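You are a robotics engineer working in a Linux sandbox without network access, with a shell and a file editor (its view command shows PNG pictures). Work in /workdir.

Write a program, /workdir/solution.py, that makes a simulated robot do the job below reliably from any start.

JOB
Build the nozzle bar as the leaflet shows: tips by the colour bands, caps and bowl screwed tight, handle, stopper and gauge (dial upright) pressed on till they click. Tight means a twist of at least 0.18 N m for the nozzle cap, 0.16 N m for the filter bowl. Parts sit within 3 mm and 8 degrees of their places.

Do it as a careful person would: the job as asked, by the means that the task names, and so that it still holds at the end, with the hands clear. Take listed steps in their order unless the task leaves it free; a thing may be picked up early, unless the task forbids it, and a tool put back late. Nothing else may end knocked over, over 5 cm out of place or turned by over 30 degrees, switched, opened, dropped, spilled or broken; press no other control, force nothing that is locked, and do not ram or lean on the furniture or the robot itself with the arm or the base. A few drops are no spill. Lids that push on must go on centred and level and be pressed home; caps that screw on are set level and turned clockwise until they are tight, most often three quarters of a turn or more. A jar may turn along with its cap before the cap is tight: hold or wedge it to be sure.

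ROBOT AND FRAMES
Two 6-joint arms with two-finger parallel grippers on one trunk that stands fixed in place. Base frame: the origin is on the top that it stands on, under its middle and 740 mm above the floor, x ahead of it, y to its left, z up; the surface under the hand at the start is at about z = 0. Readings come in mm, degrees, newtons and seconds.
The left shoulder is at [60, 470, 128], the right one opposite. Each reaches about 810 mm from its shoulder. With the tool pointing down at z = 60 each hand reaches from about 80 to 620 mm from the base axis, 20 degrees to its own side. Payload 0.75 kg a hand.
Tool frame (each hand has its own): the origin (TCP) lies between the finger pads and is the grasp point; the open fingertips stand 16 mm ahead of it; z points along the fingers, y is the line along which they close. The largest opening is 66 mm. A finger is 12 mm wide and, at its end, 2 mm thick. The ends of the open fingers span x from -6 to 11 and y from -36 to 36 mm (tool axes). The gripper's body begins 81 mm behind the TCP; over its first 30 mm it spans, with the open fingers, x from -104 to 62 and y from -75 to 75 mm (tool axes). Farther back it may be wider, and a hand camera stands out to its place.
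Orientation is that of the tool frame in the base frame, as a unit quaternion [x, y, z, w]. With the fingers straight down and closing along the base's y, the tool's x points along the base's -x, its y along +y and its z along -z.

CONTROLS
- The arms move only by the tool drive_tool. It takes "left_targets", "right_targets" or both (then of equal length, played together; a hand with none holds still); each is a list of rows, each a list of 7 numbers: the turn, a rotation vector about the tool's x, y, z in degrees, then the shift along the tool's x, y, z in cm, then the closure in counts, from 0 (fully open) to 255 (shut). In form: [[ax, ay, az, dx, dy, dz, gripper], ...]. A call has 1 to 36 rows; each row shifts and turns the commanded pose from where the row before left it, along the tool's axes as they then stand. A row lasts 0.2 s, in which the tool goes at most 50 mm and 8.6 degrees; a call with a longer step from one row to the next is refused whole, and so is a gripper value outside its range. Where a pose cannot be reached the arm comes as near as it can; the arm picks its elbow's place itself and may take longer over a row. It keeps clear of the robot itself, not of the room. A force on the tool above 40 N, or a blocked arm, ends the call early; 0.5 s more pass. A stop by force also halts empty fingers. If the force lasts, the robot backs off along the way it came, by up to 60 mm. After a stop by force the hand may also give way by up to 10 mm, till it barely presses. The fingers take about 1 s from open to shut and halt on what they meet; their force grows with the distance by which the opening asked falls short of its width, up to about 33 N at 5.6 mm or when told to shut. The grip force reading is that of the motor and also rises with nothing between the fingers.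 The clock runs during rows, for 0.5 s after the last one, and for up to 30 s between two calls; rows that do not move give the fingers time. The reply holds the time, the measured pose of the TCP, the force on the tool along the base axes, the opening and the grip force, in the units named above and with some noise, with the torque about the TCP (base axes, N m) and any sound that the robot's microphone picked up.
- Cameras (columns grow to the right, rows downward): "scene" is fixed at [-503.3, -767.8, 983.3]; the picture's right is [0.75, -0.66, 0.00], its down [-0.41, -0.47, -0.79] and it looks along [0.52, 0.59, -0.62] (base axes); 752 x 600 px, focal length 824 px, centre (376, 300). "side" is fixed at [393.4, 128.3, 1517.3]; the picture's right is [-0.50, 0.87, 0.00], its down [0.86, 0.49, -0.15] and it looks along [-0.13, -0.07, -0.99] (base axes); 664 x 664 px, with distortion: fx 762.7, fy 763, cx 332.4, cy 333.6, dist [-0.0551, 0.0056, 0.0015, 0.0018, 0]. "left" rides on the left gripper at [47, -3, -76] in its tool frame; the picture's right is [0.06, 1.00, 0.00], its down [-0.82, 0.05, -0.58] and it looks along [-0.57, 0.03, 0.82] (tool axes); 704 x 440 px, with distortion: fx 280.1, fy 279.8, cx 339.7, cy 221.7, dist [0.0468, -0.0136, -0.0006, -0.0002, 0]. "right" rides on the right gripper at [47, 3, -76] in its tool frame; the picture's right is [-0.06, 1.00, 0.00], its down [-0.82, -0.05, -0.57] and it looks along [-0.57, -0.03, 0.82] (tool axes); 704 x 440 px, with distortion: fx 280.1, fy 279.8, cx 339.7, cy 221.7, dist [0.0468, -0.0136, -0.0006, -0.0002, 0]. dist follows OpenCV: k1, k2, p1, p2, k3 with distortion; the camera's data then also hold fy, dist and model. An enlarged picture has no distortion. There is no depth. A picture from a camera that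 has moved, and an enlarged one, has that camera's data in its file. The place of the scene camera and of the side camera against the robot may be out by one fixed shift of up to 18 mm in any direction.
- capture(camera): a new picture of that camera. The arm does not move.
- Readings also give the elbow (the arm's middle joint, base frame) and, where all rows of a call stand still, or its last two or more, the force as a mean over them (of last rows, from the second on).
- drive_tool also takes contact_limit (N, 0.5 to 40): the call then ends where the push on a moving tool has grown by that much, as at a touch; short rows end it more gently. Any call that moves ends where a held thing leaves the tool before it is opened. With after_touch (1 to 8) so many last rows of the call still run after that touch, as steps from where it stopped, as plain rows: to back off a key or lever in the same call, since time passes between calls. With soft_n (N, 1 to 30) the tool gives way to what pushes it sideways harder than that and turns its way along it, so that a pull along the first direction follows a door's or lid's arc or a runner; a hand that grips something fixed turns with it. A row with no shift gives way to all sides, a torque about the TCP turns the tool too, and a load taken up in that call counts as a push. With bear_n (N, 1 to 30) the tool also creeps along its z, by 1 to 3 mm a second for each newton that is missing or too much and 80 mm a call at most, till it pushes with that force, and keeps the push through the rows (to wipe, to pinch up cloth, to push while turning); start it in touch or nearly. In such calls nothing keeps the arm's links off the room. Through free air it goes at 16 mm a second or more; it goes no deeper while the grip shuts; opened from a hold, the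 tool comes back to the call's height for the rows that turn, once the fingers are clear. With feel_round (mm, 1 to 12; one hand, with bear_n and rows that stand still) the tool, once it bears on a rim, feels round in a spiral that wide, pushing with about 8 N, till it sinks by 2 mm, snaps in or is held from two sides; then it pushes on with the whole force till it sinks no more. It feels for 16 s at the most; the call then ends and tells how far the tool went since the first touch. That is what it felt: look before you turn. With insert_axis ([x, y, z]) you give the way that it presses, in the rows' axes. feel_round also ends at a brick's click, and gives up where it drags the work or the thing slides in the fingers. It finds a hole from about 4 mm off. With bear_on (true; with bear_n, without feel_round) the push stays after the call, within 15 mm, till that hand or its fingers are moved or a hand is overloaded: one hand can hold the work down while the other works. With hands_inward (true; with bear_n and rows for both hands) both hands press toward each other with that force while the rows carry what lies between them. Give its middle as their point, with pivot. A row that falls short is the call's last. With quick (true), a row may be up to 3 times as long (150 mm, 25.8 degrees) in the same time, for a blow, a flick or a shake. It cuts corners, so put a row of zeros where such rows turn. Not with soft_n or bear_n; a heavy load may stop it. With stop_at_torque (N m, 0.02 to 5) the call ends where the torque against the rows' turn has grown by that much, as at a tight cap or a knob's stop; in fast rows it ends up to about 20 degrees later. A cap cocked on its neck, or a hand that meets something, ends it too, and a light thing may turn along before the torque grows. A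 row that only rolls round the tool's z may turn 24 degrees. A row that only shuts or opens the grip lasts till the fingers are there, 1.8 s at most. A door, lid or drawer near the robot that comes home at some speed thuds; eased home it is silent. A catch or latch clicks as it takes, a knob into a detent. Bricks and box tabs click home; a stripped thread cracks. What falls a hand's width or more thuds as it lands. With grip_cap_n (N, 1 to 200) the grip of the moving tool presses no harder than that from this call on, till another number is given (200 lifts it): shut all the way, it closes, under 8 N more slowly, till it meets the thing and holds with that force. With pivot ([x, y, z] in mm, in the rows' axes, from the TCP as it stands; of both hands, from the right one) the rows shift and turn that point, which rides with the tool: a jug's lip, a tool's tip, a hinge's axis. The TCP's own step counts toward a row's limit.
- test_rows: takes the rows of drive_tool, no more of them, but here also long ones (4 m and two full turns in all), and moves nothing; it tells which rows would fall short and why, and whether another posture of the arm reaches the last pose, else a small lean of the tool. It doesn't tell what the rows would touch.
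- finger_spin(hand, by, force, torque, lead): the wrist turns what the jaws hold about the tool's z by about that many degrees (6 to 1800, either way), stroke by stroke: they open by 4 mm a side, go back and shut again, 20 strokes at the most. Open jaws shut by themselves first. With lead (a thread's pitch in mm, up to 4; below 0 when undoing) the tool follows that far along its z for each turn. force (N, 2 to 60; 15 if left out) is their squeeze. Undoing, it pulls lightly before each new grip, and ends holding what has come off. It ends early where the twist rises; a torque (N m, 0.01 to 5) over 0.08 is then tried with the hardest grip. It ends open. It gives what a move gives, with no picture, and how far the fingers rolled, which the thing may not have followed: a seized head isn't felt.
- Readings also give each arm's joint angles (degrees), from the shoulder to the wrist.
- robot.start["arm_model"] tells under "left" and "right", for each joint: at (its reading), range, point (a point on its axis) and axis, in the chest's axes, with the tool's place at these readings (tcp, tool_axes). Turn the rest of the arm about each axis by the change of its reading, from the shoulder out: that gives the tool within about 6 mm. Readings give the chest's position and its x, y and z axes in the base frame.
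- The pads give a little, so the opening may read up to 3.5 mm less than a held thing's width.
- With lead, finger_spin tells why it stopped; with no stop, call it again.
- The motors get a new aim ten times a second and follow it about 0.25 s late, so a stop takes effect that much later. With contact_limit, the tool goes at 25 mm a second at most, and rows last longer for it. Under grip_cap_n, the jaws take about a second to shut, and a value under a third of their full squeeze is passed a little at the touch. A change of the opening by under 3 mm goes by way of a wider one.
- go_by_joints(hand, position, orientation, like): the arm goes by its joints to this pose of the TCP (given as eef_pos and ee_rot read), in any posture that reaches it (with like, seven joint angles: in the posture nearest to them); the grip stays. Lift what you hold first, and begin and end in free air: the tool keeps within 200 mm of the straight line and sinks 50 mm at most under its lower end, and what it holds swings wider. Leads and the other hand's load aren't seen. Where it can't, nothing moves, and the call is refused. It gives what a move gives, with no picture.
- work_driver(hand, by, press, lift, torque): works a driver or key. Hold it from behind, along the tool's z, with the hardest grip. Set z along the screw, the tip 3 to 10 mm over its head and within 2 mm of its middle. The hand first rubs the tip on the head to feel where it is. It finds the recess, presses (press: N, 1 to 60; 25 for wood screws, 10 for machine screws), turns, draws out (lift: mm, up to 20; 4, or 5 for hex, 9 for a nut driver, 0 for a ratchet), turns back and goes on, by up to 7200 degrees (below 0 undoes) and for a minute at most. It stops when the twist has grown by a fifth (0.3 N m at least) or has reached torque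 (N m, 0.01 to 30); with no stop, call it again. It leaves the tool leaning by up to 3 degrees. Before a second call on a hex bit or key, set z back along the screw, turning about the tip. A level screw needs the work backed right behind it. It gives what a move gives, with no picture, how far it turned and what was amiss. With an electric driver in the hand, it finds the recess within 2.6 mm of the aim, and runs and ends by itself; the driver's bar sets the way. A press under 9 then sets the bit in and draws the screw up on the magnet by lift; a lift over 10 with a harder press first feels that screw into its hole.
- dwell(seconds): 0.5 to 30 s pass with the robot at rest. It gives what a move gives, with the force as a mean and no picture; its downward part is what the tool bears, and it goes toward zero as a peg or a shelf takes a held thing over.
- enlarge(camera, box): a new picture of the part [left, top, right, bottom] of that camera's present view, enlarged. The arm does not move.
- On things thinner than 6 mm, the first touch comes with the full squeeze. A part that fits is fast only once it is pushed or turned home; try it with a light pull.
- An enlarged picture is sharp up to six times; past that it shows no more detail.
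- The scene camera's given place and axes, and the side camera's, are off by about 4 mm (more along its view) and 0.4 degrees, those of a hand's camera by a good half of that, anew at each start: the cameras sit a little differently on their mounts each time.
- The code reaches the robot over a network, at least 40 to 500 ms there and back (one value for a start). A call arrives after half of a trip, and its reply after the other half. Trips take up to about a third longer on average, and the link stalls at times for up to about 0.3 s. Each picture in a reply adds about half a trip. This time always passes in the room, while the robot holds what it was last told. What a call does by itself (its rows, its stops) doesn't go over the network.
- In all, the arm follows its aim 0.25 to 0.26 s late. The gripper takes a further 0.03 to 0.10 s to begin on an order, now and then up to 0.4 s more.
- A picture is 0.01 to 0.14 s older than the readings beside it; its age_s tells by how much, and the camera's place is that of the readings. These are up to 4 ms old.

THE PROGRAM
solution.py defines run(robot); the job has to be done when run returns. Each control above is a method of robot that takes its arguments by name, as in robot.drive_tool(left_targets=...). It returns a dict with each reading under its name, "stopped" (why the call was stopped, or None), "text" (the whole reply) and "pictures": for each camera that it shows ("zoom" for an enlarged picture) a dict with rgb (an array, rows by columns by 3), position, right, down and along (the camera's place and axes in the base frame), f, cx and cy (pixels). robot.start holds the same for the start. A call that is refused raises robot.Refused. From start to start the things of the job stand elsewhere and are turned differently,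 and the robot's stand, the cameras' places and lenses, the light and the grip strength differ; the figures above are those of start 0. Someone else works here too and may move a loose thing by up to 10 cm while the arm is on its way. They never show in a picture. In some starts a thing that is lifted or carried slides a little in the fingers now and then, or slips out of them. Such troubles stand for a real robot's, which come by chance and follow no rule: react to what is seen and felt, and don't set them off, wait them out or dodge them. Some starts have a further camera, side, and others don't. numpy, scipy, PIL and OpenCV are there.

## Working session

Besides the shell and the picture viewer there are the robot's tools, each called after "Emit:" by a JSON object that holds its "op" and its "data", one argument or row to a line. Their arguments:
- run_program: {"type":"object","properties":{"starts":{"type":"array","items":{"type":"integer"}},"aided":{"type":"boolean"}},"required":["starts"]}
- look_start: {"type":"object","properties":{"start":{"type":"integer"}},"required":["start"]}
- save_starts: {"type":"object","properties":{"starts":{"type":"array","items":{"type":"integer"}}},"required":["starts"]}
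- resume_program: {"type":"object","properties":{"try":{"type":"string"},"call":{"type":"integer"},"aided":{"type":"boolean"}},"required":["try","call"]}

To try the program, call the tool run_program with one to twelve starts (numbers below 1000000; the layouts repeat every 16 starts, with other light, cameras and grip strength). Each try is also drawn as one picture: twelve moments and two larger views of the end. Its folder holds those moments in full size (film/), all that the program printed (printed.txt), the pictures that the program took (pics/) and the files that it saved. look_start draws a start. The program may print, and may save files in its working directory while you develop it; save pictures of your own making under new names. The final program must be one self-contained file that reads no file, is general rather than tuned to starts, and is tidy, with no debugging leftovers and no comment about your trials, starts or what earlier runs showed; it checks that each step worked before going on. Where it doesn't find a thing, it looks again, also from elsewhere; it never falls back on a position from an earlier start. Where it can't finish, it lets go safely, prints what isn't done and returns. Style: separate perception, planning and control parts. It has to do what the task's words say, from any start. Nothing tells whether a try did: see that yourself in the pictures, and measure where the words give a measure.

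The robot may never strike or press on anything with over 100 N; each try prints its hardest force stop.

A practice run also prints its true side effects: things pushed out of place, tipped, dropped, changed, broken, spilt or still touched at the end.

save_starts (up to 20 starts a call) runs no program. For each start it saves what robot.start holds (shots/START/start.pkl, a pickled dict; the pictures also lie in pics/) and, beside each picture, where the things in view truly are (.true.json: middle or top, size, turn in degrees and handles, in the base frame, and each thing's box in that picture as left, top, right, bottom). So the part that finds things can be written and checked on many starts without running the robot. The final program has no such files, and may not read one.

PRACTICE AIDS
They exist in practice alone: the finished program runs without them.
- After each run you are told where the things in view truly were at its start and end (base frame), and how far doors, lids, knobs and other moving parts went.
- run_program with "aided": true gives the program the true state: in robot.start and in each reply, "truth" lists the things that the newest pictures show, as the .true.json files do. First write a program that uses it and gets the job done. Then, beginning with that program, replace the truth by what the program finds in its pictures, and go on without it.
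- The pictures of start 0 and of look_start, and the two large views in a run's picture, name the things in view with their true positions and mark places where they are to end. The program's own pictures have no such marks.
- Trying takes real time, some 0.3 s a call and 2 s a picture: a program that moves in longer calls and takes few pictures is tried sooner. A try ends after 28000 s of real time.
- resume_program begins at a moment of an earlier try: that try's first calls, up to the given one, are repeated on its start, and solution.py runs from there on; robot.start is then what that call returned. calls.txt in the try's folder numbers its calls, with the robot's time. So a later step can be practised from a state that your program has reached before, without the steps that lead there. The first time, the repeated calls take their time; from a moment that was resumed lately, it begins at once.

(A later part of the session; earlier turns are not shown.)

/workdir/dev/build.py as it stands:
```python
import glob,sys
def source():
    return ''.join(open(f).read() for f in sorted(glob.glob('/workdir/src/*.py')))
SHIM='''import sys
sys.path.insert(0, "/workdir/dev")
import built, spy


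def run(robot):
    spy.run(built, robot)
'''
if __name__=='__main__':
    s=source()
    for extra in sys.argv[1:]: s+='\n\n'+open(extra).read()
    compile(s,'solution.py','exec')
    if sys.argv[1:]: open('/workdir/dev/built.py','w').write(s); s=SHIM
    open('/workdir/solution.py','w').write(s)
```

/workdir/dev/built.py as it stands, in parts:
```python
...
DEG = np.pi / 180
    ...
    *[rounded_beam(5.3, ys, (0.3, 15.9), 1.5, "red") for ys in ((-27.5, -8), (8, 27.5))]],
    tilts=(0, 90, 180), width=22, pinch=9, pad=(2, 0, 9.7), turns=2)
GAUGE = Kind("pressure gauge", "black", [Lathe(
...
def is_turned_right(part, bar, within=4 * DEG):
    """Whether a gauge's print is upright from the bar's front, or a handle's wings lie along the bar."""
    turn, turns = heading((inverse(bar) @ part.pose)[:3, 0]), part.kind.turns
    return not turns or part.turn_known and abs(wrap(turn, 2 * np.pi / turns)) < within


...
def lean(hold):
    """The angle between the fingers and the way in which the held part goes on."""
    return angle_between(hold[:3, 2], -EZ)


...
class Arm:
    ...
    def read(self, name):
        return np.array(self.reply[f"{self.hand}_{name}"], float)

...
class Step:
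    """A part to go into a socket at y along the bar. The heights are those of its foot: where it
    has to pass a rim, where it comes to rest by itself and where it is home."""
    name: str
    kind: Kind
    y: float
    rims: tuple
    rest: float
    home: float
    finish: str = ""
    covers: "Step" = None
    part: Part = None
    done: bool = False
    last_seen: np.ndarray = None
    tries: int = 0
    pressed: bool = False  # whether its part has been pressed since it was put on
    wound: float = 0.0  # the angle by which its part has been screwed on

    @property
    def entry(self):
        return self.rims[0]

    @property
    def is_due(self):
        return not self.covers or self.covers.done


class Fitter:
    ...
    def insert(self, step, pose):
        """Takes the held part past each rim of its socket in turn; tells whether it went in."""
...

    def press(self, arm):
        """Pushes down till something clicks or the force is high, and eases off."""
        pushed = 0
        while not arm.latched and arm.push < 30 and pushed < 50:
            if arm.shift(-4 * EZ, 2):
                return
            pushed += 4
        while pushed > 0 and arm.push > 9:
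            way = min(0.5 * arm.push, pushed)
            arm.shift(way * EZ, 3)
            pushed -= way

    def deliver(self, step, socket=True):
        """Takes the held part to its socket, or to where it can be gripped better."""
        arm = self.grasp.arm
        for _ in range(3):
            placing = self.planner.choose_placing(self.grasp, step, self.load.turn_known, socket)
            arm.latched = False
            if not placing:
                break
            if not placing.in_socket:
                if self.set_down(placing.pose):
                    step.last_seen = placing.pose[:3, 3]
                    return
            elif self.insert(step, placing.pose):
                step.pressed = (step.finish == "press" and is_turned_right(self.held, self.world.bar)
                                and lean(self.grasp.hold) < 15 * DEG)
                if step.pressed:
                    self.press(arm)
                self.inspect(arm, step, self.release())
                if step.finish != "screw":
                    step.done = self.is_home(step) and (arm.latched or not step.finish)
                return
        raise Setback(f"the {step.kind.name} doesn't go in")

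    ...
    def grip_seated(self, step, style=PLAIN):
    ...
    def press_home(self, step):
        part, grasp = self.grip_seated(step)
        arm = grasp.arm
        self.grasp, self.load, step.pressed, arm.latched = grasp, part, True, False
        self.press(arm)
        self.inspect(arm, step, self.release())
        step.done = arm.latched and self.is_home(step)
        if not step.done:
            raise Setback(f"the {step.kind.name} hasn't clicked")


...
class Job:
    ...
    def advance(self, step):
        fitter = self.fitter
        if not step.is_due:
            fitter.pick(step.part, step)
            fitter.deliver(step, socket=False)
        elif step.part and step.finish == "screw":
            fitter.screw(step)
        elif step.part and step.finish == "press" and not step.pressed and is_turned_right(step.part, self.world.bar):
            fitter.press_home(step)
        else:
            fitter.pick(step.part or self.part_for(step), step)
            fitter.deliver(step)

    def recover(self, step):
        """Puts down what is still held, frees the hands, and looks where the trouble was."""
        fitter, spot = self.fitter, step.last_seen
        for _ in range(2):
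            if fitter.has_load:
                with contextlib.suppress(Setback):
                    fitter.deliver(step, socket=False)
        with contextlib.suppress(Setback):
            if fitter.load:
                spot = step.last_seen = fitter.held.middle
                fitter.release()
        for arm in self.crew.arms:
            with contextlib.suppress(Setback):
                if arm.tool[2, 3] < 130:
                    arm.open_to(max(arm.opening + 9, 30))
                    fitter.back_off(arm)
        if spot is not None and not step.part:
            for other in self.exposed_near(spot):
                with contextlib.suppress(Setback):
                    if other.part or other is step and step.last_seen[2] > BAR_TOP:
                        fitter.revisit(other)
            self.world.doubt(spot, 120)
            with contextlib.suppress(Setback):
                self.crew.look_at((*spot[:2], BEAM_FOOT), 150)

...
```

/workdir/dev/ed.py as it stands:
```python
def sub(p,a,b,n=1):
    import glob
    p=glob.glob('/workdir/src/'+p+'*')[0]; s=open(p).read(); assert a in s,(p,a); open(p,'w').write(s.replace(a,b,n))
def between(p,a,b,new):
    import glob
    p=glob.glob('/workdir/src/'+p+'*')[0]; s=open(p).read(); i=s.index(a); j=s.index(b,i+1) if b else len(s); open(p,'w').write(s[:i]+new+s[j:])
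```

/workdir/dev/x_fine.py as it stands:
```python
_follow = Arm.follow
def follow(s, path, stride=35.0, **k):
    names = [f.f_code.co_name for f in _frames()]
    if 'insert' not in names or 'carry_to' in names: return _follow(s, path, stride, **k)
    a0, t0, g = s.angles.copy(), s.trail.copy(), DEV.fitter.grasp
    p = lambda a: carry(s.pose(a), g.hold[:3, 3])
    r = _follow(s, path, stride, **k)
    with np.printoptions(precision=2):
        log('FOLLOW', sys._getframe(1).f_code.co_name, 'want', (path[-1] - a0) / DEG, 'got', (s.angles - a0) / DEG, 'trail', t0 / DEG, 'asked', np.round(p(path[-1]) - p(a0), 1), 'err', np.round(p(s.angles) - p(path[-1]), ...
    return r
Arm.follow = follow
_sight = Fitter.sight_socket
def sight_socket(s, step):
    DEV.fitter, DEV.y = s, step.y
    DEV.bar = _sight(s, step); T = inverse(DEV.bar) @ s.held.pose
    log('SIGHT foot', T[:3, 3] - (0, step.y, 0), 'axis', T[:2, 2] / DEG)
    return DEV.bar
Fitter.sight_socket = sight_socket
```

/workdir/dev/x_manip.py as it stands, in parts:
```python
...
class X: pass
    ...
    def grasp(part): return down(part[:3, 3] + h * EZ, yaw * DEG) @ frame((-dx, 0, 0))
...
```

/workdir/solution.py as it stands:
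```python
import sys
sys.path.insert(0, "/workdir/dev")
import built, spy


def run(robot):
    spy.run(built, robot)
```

```bash
cd /workdir; sed -n '44,60p;112,135p;181,204p;433,472p' runs/037_start139/log.txt | cut -c1-250; grep -n "SAID" -B3 -A8 dev/x_log.py | head -60
```

```text
[831 1476]  settle miss [-0.1 -0.2  1.9] F [ 1.2 -0.4  0.9] 
[832 1479]  FOLLOW trim want [ 0.    1.14  0.   -0.   -0.27 -0.01] got [ 0.05  1.33  0.11  0.   -0.34  0.08] trail [0.18 0.3  0.27 0.15 0.08 0.12] asked [ -0.1   0.1 -10.1] err [-0.7  0.  -2.2] foot [-0.6  0.3 64.3] F [-1.   0.1  2.8]
[833 1479]   fit 018_see_load score 0.31 n 252 chg [-0.1 -0.   0.6  0.2  0.5 -4. ]
[833 1479]   fit 019_see_load score 0.30 n 255 chg [-0.1 -0.   0.7  0.1  0.8 -4. ]
[833 1479]  see_load hold [ 3.1  0.2 18.2] t178.8 y94.1 
[833 1479]  fit 020_sight_socket score 0.35 n 244 chg [-0.4  0.2  0.7 -0.1  0.2 -0.2]
[834 1479]  fit 021_sight_socket score 0.32 n 180 chg [-0.2  0.1  0.2  0.1 -0.  -0.2]
[834 1479]  fit 022_sight_socket score 0.36 n 244 chg [-0.3 -0.   0.2 -0.1  0.2 -0.1]
[834 1479]  SIGHT foot [-0.6  0.2 64.6] axis [ 1.1 -1.3]
[834 1479]  => insert True
[834 1479] release
[836 1483]  => release valve handle@[415.4 135.3  64.8] t1.8 y-2.8
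[836 1483] inspect left valve handle valve handle@[415.4 135.3  64.8] t1.8 y-2.8
[837 1483]  fit 023_inspect score 0.36 n 266 chg [ 0.1  0.6  0.5  0.1 -0.1 -0.1]
[837 1483]  fit 024_inspect score 0.36 n 225 chg [-0.6 -0.  -3.   0.9  1.2 -0.1]
[837 1483]  fit 025_inspect score 0.36 n 225 chg [-0.3  0.3 -0.3  0.9  0.6 -0. ]
[837 1483] ==== ADVANCE valve handle try 4
[864 1516]  see_load hold [ 1.8  0.2 16.6] t177.9 y87.5 
[864 1516]  fit 043_sight_socket score 0.39 n 243 chg [-0.1 -0.2  0.6 -0.2 -0.  -0.3]
[865 1516]  fit 044_sight_socket score 0.32 n 203 chg [ 0.2 -0.   0.5 -0.  -0.1 -0.1]
[865 1516]  fit 045_sight_socket score 0.39 n 243 chg [-0.3 -0.   0.1 -0.1  0.1 -0.1]
[865 1516]  SIGHT foot [-0.1  0.1 68.9] axis [-0.4 -1.1]
[865 1516]  => insert True
[865 1516] press left
[866 1519]  shift F [-0.6  0.9  1.2] z 83.3 open 20.8    
[867 1520]  shift F [-1.4  1.4  9.3] z 81.4 open 20.8    
[868 1522]  shift F [-2.6  2.  12.9] z 81.4 open 20.8    
[869 1524]  shift F [-4.3  4.2 14.6] z 81.4 open 20.9    
[870 1525]  shift F [-5.1  5.  18.4] z 81.5 open 20.9    
[871 1527]  shift F [-6.3  6.1 22.9] z 81.6 open 20.9    
[872 1528]  shift F [-7.5  7.8 26.2] z 81.6 open 20.9    
[873 1530]  shift F [-9.5  9.5 30. ] z 81.6 open 20.9    
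[874 1532]  shift F [-6.2  5.9 15.9] z 81.7 open 20.8    
[875 1533]  shift F [-3.5  3.3  5.9] z 81.6 open 20.8    
[875 1533] release
[877 1537]  => release valve handle@[416.4 134.6  64.9] t0.9 y1.4
[877 1537] inspect left valve handle valve handle@[416.4 134.6  64.9] t0.9 y1.4
[878 1537]  fit 046_inspect score 0.37 n 266 chg [-0.1  0.5  0.3  0.   0.1 -0.2]
[878 1537]  fit 047_inspect score 0.34 n 231 chg [ 0.2 -0.1 -2.8  0.8 -0.   1.9]
[878 1537]  fit 048_inspect score 0.34 n 231 chg [-0.1  0.7 -0.5  1.   0.5  1.9]
[878 1537] ==== ADVANCE valve handle try 5
[900 1562]  see_load hold [ 0.4  0.2 16. ] t179.8 y89.9 
[900 1562]  fit 066_sight_socket score 0.39 n 237 chg [-0.7 -0.7  0.6 -0.3  0.1 -0.2]
[901 1562]  fit 067_sight_socket score 0.31 n 192 chg [-0.5 -0.4 -0.1  0.  -0.1 -0.2]
[901 1562]  fit 068_sight_socket score 0.38 n 234 chg [-0.1  0.1  0.2 -0.1  0.1 -0.1]
[901 1562]  SIGHT foot [-0.6  0.1 65.6] axis [1.3 0.1]
[901 1562]  => insert True
[901 1562] press left
[902 1565]  shift F [-4.2  2.6  6.3] z 81.5 open 20.8    
[903 1567]  shift F [-3.   3.2 12.2] z 81.4 open 20.8    
[904 1568]  shift F [-4.   2.5 15.1] z 81.4 open 20.8    
[905 1570]  shift F [-5.   4.  17.7] z 81.4 open 20.8    
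[906 1571]  shift F [-5.7  7.4 21.4] z 81.3 open 20.8    
[907 1573]  shift F [-7.7  6.8 25.8] z 81.2 open 20.8    
[908 1574]  shift F [-10.    9.   29.8] z 81.2 open 20.8    
[909 1576]  shift F [-10.8  10.4  34.4] z 81.2 open 20.8    
[910 1578]  shift F [-7.1  6.4 15.8] z 81.4 open 20.8    
[911 1580]  shift F [-3.1  2.9  8.1] z 81.4 open 20.8    
[911 1580] release
[913 1583]  BEHIND ['glide', 'back_off'] [-1.  -0.4 10.6] F [-0.1  0.2 -1.9] 
[913 1583]  => release valve handle@[415.2 134.6  65.4] t1.0 y1.0
[913 1583] inspect left valve handle valve handle@[415.2 134.6  65.4] t1.0 y1.0
[914 1583]  fit 069_inspect score 0.35 n 265 chg [-0.   0.6  0.3  0.1 -0.1 -0.1]
[914 1583]  fit 070_inspect score 0.33 n 236 chg [-0.4 -0.2 -2.6  0.4 -0.1 -0.7]
[914 1583]  fit 071_inspect score 0.34 n 236 chg [ 0.1  0.6 -0.6  1.1 -0.9 -0.7]
[1023 1745]  see_load hold [ 2.   0.2 37.3] t179.8 y-168.9 
[1023 1745]  fit 146_sight_socket score 0.38 n 447 chg [ 0.9  0.3  0.   0.  -0.2 -0.2]
[1023 1745]  SIGHT foot [ 0.1  0.1 55.2] axis [1.  0.9]
[1023 1745]  => insert True
[1023 1745] press right
[1024 1747]  shift F [-4.2 -2.9 10.9] z 91.8 open 41.9    
[1025 1749]  shift F [-5.7 -5.  15.8] z 91.7 open 41.8    
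[1026 1750]  shift F [-5.7 -4.8 19.1] z 91.7 open 41.8    
[1027 1752]  shift F [-8.5 -6.5 24. ] z 91.7 open 41.8    
[1028 1754]  shift F [-9.7 -7.1 28.8] z 91.6 open 41.8    
[1029 1755]  shift F [-11.2  -8.4  29.4] z 89.9 open 41.7    
[1030 1757]  shift F [-10.9  -9.1  30. ] z 88.5 open 41.6    
[1031 1758]  shift F [-4.9 -4.7 14.4] z 88.2 open 41.6    
[1032 1760]  shift F [-2.1 -3.5  5.6] z 88.2 open 41.6    
[1032 1760] release
[1034 1765]  => release pressure gauge@[ 426.2 -209.9   50.9] t1.1 y1.6
[1034 1765] inspect right pressure gauge pressure gauge@[ 426.2 -209.9   50.9] t1.1 y1.6
[1035 1765]  fit 147_inspect score 0.38 n 486 chg [ 0.6  0.  -0.4 -0.1 -0.1 -0.1]
[1035 1765]  fit 148_inspect score 0.72 n 320 chg [-0.1 -0.2 -1.7 -0.   0.3  0. ]
[1035 1765]  fit 149_inspect score 0.69 n 317 chg [-1.4 -0.1  2.7  0.7 -0.6  4.5]
[1035 1765] ==== ADVANCE pressure gauge try 2
[1035 1765] pick pressure gauge@[ 424.5 -210.2   54.3] t0.3 y-0.9 pressure gauge
[1035 1765]  approach pressure gauge@[ 424.5 -210.2   54.3] t0.3 y-0.9 function
[1035 1765]   choose_grasp G(right lean0 w44 o59 c0.1) 
[1035 1765]   move right [ 426.2 -210.   142.5] t180.0 y-175.1 None
[1038 1768]   fit 150_calibrated_picture score 0.45 n 429 chg [ 0.2  0.1 -0.1  0.  -0.1  0. ]
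[1038 1768]   calibrate right base [2.8 9.5 0.6] t0.0 y0.5 off [ 0.8 -0.  -0.1  0.7 -1.1 -0. ] 
[1038 1768]   choose_grasp G(right lean0 w44 o59 c0.0) 
[1038 1768]   => approach (pressure gauge@[ 424.5 -210.2   54.3] t0.3 y-0.9, G(right lean0 w44 o59 c0.0))
[1038 1768]  close_in pressure gauge@[ 424.5 -210.2   54.3] t0.3 y-0.9 G(right lean0 w44 o59 c0.0)
[1040 1772]   fit 151_pinpoint score 0.69 n 328 chg [-0.   0.4  0.2 -0.  -0.   0. ]
[1041 1773]   settle miss [0.1 0.  1.3] F [-0.2  0.3  0.4] 
[1042 1776]    settle miss [-0.7  0.8  0.6] F [ 0.3 -0.5  1.4] 
[1042 1776]   reach_down True miss [-0.7  0.8  0.6] F [ 0.3 -0.5  1.4] 
[1043 1777]   grip F [0.6 1.2 1.7] z 91.7 open 42.4    
[1043 1777]   => close_in pressure gauge@[ 424.5 -209.7   54.5] t0.0 y-0.9
[233 1780] SAID drive_tool: heard: pop
[1045 1780]   fit 152_see_load score 0.65 n 376 chg [ 0.   0.   0.2 -0.1  0.2 -0. ]
[1045 1780]   fit 153_see_load score 0.65 n 376 chg [-0.   0.   0.2 -0.1  0.2 -1.4]
[1045 1780]  see_load hold [ 1.8  0.  37.1] t179.5 y-174.1 
```

```bash
cd /workdir; sed -n '408,434p' runs/037_start139/log.txt | cut -c1-250; grep -n "SAID" -B8 -A8 dev/x_*.py | head -60; sed -n '1015,1036p' runs/037_start139/calls.txt | cut -c1-200; head -3 runs/037_start139/calls.txt
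```

```text
[1010 1726] insert pressure gauge [ 424.6 -209.9   56. ] t0.0 y1.5
[1010 1726]  move right [ 426.5 -209.5  122.1] t179.8 y-167.6 pressure gauge@[ 1.9  0.1 37.4] t179.8 y-169.1
[1012 1732]   fit 138_see_load score 0.61 n 387 chg [-0.1  0.   0.1  0.   0.1  0. ]
[1012 1732]   fit 139_see_load score 0.61 n 388 chg [-0.1  0.   0.1  0.   0.2  0.1]
[1012 1732]  see_load hold [ 2.   0.1 37.3] t179.8 y-169.0 
[1012 1732]  fit 140_sight_socket score 0.38 n 471 chg [ 0.7  0.2 -0.3 -0.1 -0.2 -0.1]
[1012 1732]  SIGHT foot [-2.9 -0.7 85.4] axis [ 0.9 -0.7]
[1013 1734]   FOLLOW settle want [ 0.45  0.99  1.39 -1.12 -2.76  0.65] got [ 0.24  1.05  1.39 -1.09 -2.82  0.31] trail [-0.24  0.57 -0.4  -0.15  0.09 -0.12] asked [  2.9   0.7 -14.6] err [ 1.  -1.1 -0.5] foot [ 1.  -1.1 70.2] F [0.7 0.6 0.6]
[1014 1735]   FOLLOW trim want [0.   0.   0.   0.38 0.05 0.02] got [0.1  0.16 0.   0.4  0.31 0.1 ] trail [ 0.24  0.58  0.4  -0.15 -0.09  0.12] asked [-1.   1.1  0. ] err [-1.5 -0.  -1.2] foot [-1.6  0.  69. ] F [-1.1  0.5 -0.2]
[1015 1736]   FOLLOW trim want [ 0.    0.    0.   -0.22 -0.31  0.08] got [ 0.02  0.08 -0.   -0.28 -0.02  0.21] trail [ 0.14  0.41  0.4   0.13 -0.09  0.04] asked [ 1.5  0.  -0. ] err [-1.  -0.8 -0.6] foot [-1.  -0.7 68.4] F [-1.5 -0.8  0.1]
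[1016 1737]   FOLLOW trim want [ 0.    0.    0.    0.01 -0.31 -0.09] got [ 0.09  0.02  0.01 -0.11 -0.5   0.  ] trail [ 0.11  0.33  0.4  -0.09 -0.09 -0.01] asked [ 1.   0.8 -0. ] err [ 0.4  0.6 -0.2] foot [ 0.4  0.6 68.1] F [ 0.5 -0.3  0.2]
[1017 1738]   FOLLOW trim want [ 0.   -0.33  0.   -0.06  0.25  0.05] got [ 0.   -0.15  0.02 -0.13  0.07  0.08] trail [ 0.02  0.31  0.39  0.02  0.09 -0.12] asked [-0.4 -0.6  2.6] err [ 0.5  0.  -1.5] foot [ 0.5  0.  69.2] F [ 3.4  1.2 -1. ]
[1018 1740]   FOLLOW trim want [ 0.    0.    0.    0.07  0.1  -0.03] got [-0.01 -0.12  0.01  0.09 -0.   -0.01] trail [ 0.02 -0.58  0.36 -0.08  0.09  0.09] asked [-0.5 -0.   0. ] err [0.4 0.3 0.9] foot [ 0.4  0.3 70. ] F [ 3.8  2.3 -0.7]
[1018 1740]  settle miss [-0.4 -0.3  0.7] F [ 3.8  2.3 -0.7] 
[1019 1740]   fit 141_see_load score 0.59 n 387 chg [ 0.  0.  0.  0. -0.  0.]
[1019 1740]   fit 142_see_load score 0.60 n 388 chg [ 0.   0.   0.   0.  -0.   0.3]
[1019 1740]  see_load hold [ 1.9  0.1 37.3] t179.8 y-168.9 
[1019 1740]  fit 143_sight_socket score 0.39 n 471 chg [ 0.9  0.3  0.4  0.2 -0.2 -0.1]
[1019 1740]  SIGHT foot [ 0.1  0.6 70.3] axis [-0.1  0.2]
[1020 1741]   FOLLOW trim want [ 0.    0.    0.   -0.11  0.11 -0.13] got [ 0.03 -0.06  0.13 -0.17 -0.07  0.03] trail [ 0.03 -0.45  0.35  0.13  0.09 -0.12] asked [-0.1 -0.6  0. ] err [ 0.1  0.  -0.2] foot [ 0.1  0.  70.1] F [ 3.5  2.8 -0.9]
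[1020 1741]  settle miss [-0.1 -0.   0.6] F [ 3.5  2.8 -0.9] 
[1021 1744]  FOLLOW trim want [ 0.    1.5   0.    0.   -0.38  0.01] got [ 0.04  1.17  0.04 -0.   -0.41 -0.08] trail [ 0.   -0.39  0.23 -0.09  0.09 -0.12] asked [ -0.1  -0.1 -11.4] err [0.  0.4 2.3] foot [-0.   0.4 61. ] F [-1.2 -0.3  1.4]
[1022 1745]  FOLLOW trim want [ 0.    0.92  0.    0.   -0.27  0.01] got [-0.    0.75 -0.   -0.01 -0.19 -0.04] trail [-0.04  0.58  0.18 -0.09 -0.06 -0.03] asked [-0. -0. -7.] err [-0.  -0.1  1.3] foot [-0.1  0.3 55.3] F [-1.8 -1.3  4. ]
[1023 1745]   fit 144_see_load score 0.61 n 388 chg [-0.  0. -0.  0.  0. -0.]
[1023 1745]   fit 145_see_load score 0.62 n 388 chg [-0.  0. -0.  0.  0.  0.]
[1023 1745]  see_load hold [ 2.   0.2 37.3] t179.8 y-168.9 
[1023 1745]  fit 146_sight_socket score 0.38 n 447 chg [ 0.9  0.3  0.   0.  -0.2 -0.2]
1015 1736.1 s drive_tool
1016 1737.3 s drive_tool
1017 1738.5 s drive_tool
1018 1739.7 s drive_tool
1019 1739.9 s enlarge
1020 1741.4 s drive_tool
1021 1743.5 s drive_tool
1022 1744.9 s drive_tool
1023 1745.1 s enlarge
1024 1747.1 s drive_tool
1025 1748.7 s drive_tool
1026 1750.2 s drive_tool
1027 1751.8 s drive_tool
1028 1753.6 s drive_tool
1029 1755.2 s drive_tool
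1030 1756.7 s drive_tool
1031 1758.5 s drive_tool
1032 1760.2 s drive_tool
1033 1762.7 s drive_tool
1034 1764.8 s drive_tool
1035 1765.1 s enlarge
1036 1767.2 s drive_tool
1 3.1 s drive_tool
2 4.5 s drive_tool
3 4.8 s enlarge
```

```bash
cd /workdir; grep -n "SAID" -r dev/*.py | cut -c1-260; grep -n "SAID" -B12 -A6 dev/build.py | head -60; grep -h SAID runs/03[4-7]*/log.txt | sed 's/^\[[0-9 ]*\] //' | sed 's/[0-9.-]\+/N/g' | sort | uniq -c | sort -rn | head -20
```

```text
dev/spy.py:10:                if l.strip() and 'of its own' not in l and not l.startswith(('left_','right_','time_s','chest','taken','2.03 times','left joints allow','right joints allow')): print('[%d %.0f] SAID %s: %s'%(s.calls+getattr(s,'base',0) if 'base' i
    115 SAID drive_tool: heard: snap
    106 SAID drive_tool: stopped in row N (left hand): the torque grew by the amount asked; the commanded pose is now the measured one
     85 SAID test_rows: every row is in reach
     56 SAID drive_tool: stopped in row N (right hand): the torque grew by the amount asked; the commanded pose is now the measured one
     28 SAID drive_tool: the left tool went since the first touch: [N, N, N]
     24 SAID drive_tool: heard: thud
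     22 SAID drive_tool: stopped in row N (left hand): it sank and bears again, or is held from two sides; the commanded pose is now the measured one
     19 SAID drive_tool: heard: pop
     16 SAID drive_tool: the right tool went since the first touch: [N, N, N]
     14 SAID drive_tool: stopped in row N (right hand): it sank and bears again, or is held from two sides; the commanded pose is now the measured one
     14 SAID drive_tool: right hand out of reach, approached as far as the arm can: row N (row N: the arm would meet the robot's body; short by N mm and N degrees)
     10 SAID test_rows: left hand would fall short: row N (row N: the arm would meet the robot's body; short by N mm and N degrees; no clear posture reaches the last pose from her
     10 SAID drive_tool: left hand out of reach, approached as far as the arm can: row N (row N: the arm would meet the robot's body; short by N mm and N degrees)
      6 SAID drive_tool: stopped in row N (left hand): the held thing left the tool; the commanded pose is now the measured one
      4 SAID drive_tool: right hand out of reach, approached as far as the arm can: row N (row N: the arm is stretched; short by N mm and N degrees)
      2 SAID test_rows: right hand would fall short: row N (row N: the arm would meet the robot's body; short by N mm and N degrees; no clear posture reaches the last pose from he
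      2 SAID test_rows: left hand would fall short: row N (row N: the arm would meet the robot's body; short by N mm and N degrees; no clear posture reaches the last pose from here
      2 SAID test_rows: left hand would fall short: row N (row N: the arm would meet the robot's body; short by N mm and N degrees; another posture of the arm reaches the last pose
      2 SAID drive_tool: stopped in row N (right hand): the held thing left the tool; the commanded pose is now the measured one
      2 SAID drive_tool: left hand out of reach, approached as far as the arm can: row N (row N: the arm is stretched; short by N mm and N degrees)
```

```bash
cd /workdir; sed -n '313,346p' runs/037_start139/log.txt | cut -c1-200; for s in 131 136 147 155 156; do echo == $s; grep -n -E "heard: pop" -B5 -A2 runs/036_start$s/log.txt | grep -E "shift|heard|grip|release|press " | cut -c1-150; done
```

```text
[970 1663]  SIGHT foot [ 0.1  0.4 54.8] axis [1.8 0.8]
[970 1663]  => insert True
[970 1663] press right
[971 1665]  shift F [-5.1 -3.2 11.5] z 83.8 open 17.2    
[972 1667]  shift F [-6.3 -3.5 16.7] z 83.9 open 17.2    
[162 1668] SAID drive_tool: heard: snap
[973 1668]  shift F [-8.3 -6.2 21. ] z 83.7 open 17.2 LATCHED   
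[163 1670] SAID drive_tool: heard: pop
[974 1670]  shift F [-0.8 -1.3  2.7] z 84.0 open 17.2    
[974 1670] release
[976 1673]  => release stopper@[ 427.2 -274.2   53.4] t1.2 y-34.1
[976 1673] inspect right stopper stopper@[ 427.2 -274.2   53.4] t1.2 y-34.1
[977 1673]  fit 110_inspect score 0.39 n 566 chg [ 0.1 -0.1 -0.5  0.  -0.1 -0. ]
[977 1673]  fit 111_inspect score 0.39 n 116 chg [-0.1  0.5 -2.1 -0.2  0.   0. ]
[977 1673]  fit 112_inspect score 0.36 n 107 chg [-0.1 -0.7 -1.   0.1 -0.5  0. ]
[977 1673] ==== ADVANCE stopper try 2
[977 1673] pick stopper@[ 426.5 -274.5   53.9] t0.2 y-34.1 stopper
[977 1673]  approach stopper@[ 426.5 -274.5   53.9] t0.2 y-34.1 function
[977 1673]   choose_grasp G(right lean0 w19 o34 c0.0) 
[977 1673]   move right [ 428.5 -273.8  135.1] t179.8 y-167.7 None
[980 1677]   fit 113_calibrated_picture score 0.42 n 458 chg [ 0.1  0.2  0.6  0.1 -0.1  0. ]
[980 1677]   calibrate right base [2.8 9.6 0.6] t0.0 y0.5 off [ 0.8 -0.  -0.1  0.7 -1.1 -0. ] 
[980 1677]   choose_grasp G(right lean0 w19 o34 c0.0) 
[980 1677]   => approach (stopper@[ 426.5 -274.5   53.9] t0.2 y-34.1, G(right lean0 w19 o34 c0.0))
[980 1677]  close_in stopper@[ 426.5 -274.5   53.9] t0.2 y-34.1 G(right lean0 w19 o34 c0.0)
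[983 1681]   fit 114_pinpoint score 0.39 n 121 chg [ 0.1  0.3 -0.2 -0.   0.  -0. ]
[983 1681]   settle miss [ 0.3  0.7 -4.8] F [-0.2 -0.2  0.5] 
[984 1684]    settle miss [-0.7 -0.4 -0.3] F [ 0.2  0.1 -0.1] 
[984 1684]   reach_down True miss [-0.7 -0.4 -0.3] F [ 0.2  0.1 -0.1] 
[174 1686] SAID drive_tool: heard: snap
[985 1686]   grip F [-1.5  0.1  3.6] z 84.9 open 17.2 LATCHED   
[985 1686]   => close_in stopper@[ 426.8 -274.3   53.7] t0.0 y-34.1
[175 1688] SAID drive_tool: heard: pop
[987 1688]   fit 115_see_load score 0.56 n 132 chg [-0.1  0.1 -0.6  0.5 -0.6 -0. ]
== 131
1555-[893 1376] SAID drive_tool: heard: snap
1556-[893 1376]   grip F [ 3.1 -0.4  4. ] z 80.9 open 20.8 LATCHED   
1558:[894 1378] SAID drive_tool: heard: pop
== 136
1364-[764 1241] press left
1365-[765 1244]  shift F [-0.5  1.   5.9] z 81.6 open 20.9    
1366-[766 1245]  shift F [-2.5  3.1 12.1] z 81.5 open 20.9    
1367-[767 1247] SAID drive_tool: heard: snap
1368-[767 1247]  shift F [-5.6  5.4 17. ] z 81.4 open 20.9 LATCHED   
1369:[768 1248] SAID drive_tool: heard: pop
1370-[768 1248]  shift F [-1.8  0.7  4.9] z 81.6 open 20.9    
1371-[768 1248] release
1391-[781 1266] SAID drive_tool: heard: snap
1392-[781 1266]   grip F [-0.7 -0.9  6.4] z 81.9 open 20.9 LATCHED   
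1394:[782 1268] SAID drive_tool: heard: pop
1634-[901 1437] SAID drive_tool: heard: snap
1637:[902 1438] SAID drive_tool: heard: pop
== 147
1528-[923 1372]  shift F [-4.7 -3.8 20.3] z 82.7 open 17.4    
1529-[924 1373]  shift F [-7.2 -5.9 27.5] z 82.8 open 17.4    
1530-[925 1374]  shift F [-8.5 -8.1 32.6] z 82.8 open 17.6    
1531-[926 1376] SAID drive_tool: heard: snap
1532-[926 1376]  shift F [-2.5 -3.6 12. ] z 82.7 open 17.4 LATCHED   
1533:[927 1378] SAID drive_tool: heard: pop
1534-[927 1378]  shift F [-2.3 -1.   2. ] z 82.7 open 17.4    
1535-[927 1378] release
1555-[939 1392] SAID drive_tool: heard: snap
1556-[939 1392]   grip F [-0.1  1.7  5.8] z 85.4 open 17.3 LATCHED   
1558:[940 1394] SAID drive_tool: heard: pop
== 155
1588-[967 1524] SAID drive_tool: heard: snap
1589-[967 1524]   grip F [ 1.6  2.7 -0.2] z 84.7 open 17.1 LATCHED   
1591:[968 1526] SAID drive_tool: heard: pop
== 156
1721-[956 1671] press left
1722-[957 1674]  shift F [-0.7  2.2  3. ] z 81.9 open 20.8    
1723-[958 1675] SAID drive_tool: heard: snap
1724-[958 1675]  shift F [-4.5  4.  10.6] z 80.9 open 20.8 LATCHED   
1725:[959 1677] SAID drive_tool: heard: pop
1726-[959 1677]  shift F [-0.4  1.5  3.8] z 80.9 open 20.8    
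1727-[959 1677] release
1747-[972 1695] SAID drive_tool: heard: snap
1748-[972 1695]   grip F [1.2 1.2 6.6] z 82.1 open 20.8 LATCHED   
1750:[973 1697] SAID drive_tool: heard: pop
```

```bash
cd /workdir/dev; python3 - <<'EOF'
from ed import *
sub('30','''width=22, pinch=9, pad=(2, 0, 9.7), turns=2)''','''width=22, pinch=9, pad=(2, 0, 10.9), turns=2)''')
sub('80','''    pressed: bool = False  # whether its part has been pressed since it was put on
''','''    presses: int = 0  # how often its part has been pressed since it was put on
''')
sub('80','''                step.pressed = (step.finish == "press" and is_turned_right(self.held, self.world.bar)
                                and lean(self.grasp.hold) < 15 * DEG)
                if step.pressed:
                    self.press(arm)
''','''                step.presses = 0
                if step.finish == "press" and is_turned_right(self.held, self.world.bar) and lean(self.grasp.hold) < 15 * DEG:
                    self.press(step)
''')
sub('80','''    def press(self, arm):
        """Pushes down till something clicks or the force is high, and eases off."""
        pushed = 0
''','''    def press(self, step):
        """Pushes the held part down till it clicks or the force is high, and eases off."""
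        arm, pushed = self.grasp.arm, 0
        step.presses += 1
''')
sub('80','''        part, grasp = self.grip_seated(step)
        arm = grasp.arm
        self.grasp, self.load, step.pressed, arm.latched = grasp, part, True, False
        self.press(arm)
''','''        for arm in self.crew.arms:
            arm.latched = False
        self.load, self.grasp = self.grip_seated(step)
        arm = self.grasp.arm
        self.press(step)
''')
sub('90','''step.finish == "press" and not step.pressed and is_turned_right''','''step.finish == "press" and step.presses < 2 and is_turned_right''')
EOF
grep -n "press" x_log.py x_fine.py | cut -c1-200; grep -n "pressed" ../src/*; python3 build.py x_log.py x_fine.py; python3 -c "
import sys; sys.path.insert(0,'.'); import ast; ast.parse(open('built.py').read()); print('ok')"; awk 'length>125{print FILENAME": "FNR": "length}' ../src/*
```

```text
x_log.py:2:np.set_printoptions(precision=1, suppress=True, linewidth=190)
x_log.py:112:traced(Fitter, 'approach', 'close_in', 'pick', 'set_down', 'insert', 'press', 'inspect', 'screw', 'press_home', 'release', 'shove')
../src/80_fitter.py:26:    presses: int = 0  # how often its part has been pressed since it was put on
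ok
../src/80_fitter.py: 348: 126
../src/80_fitter.py: 367: 127
```

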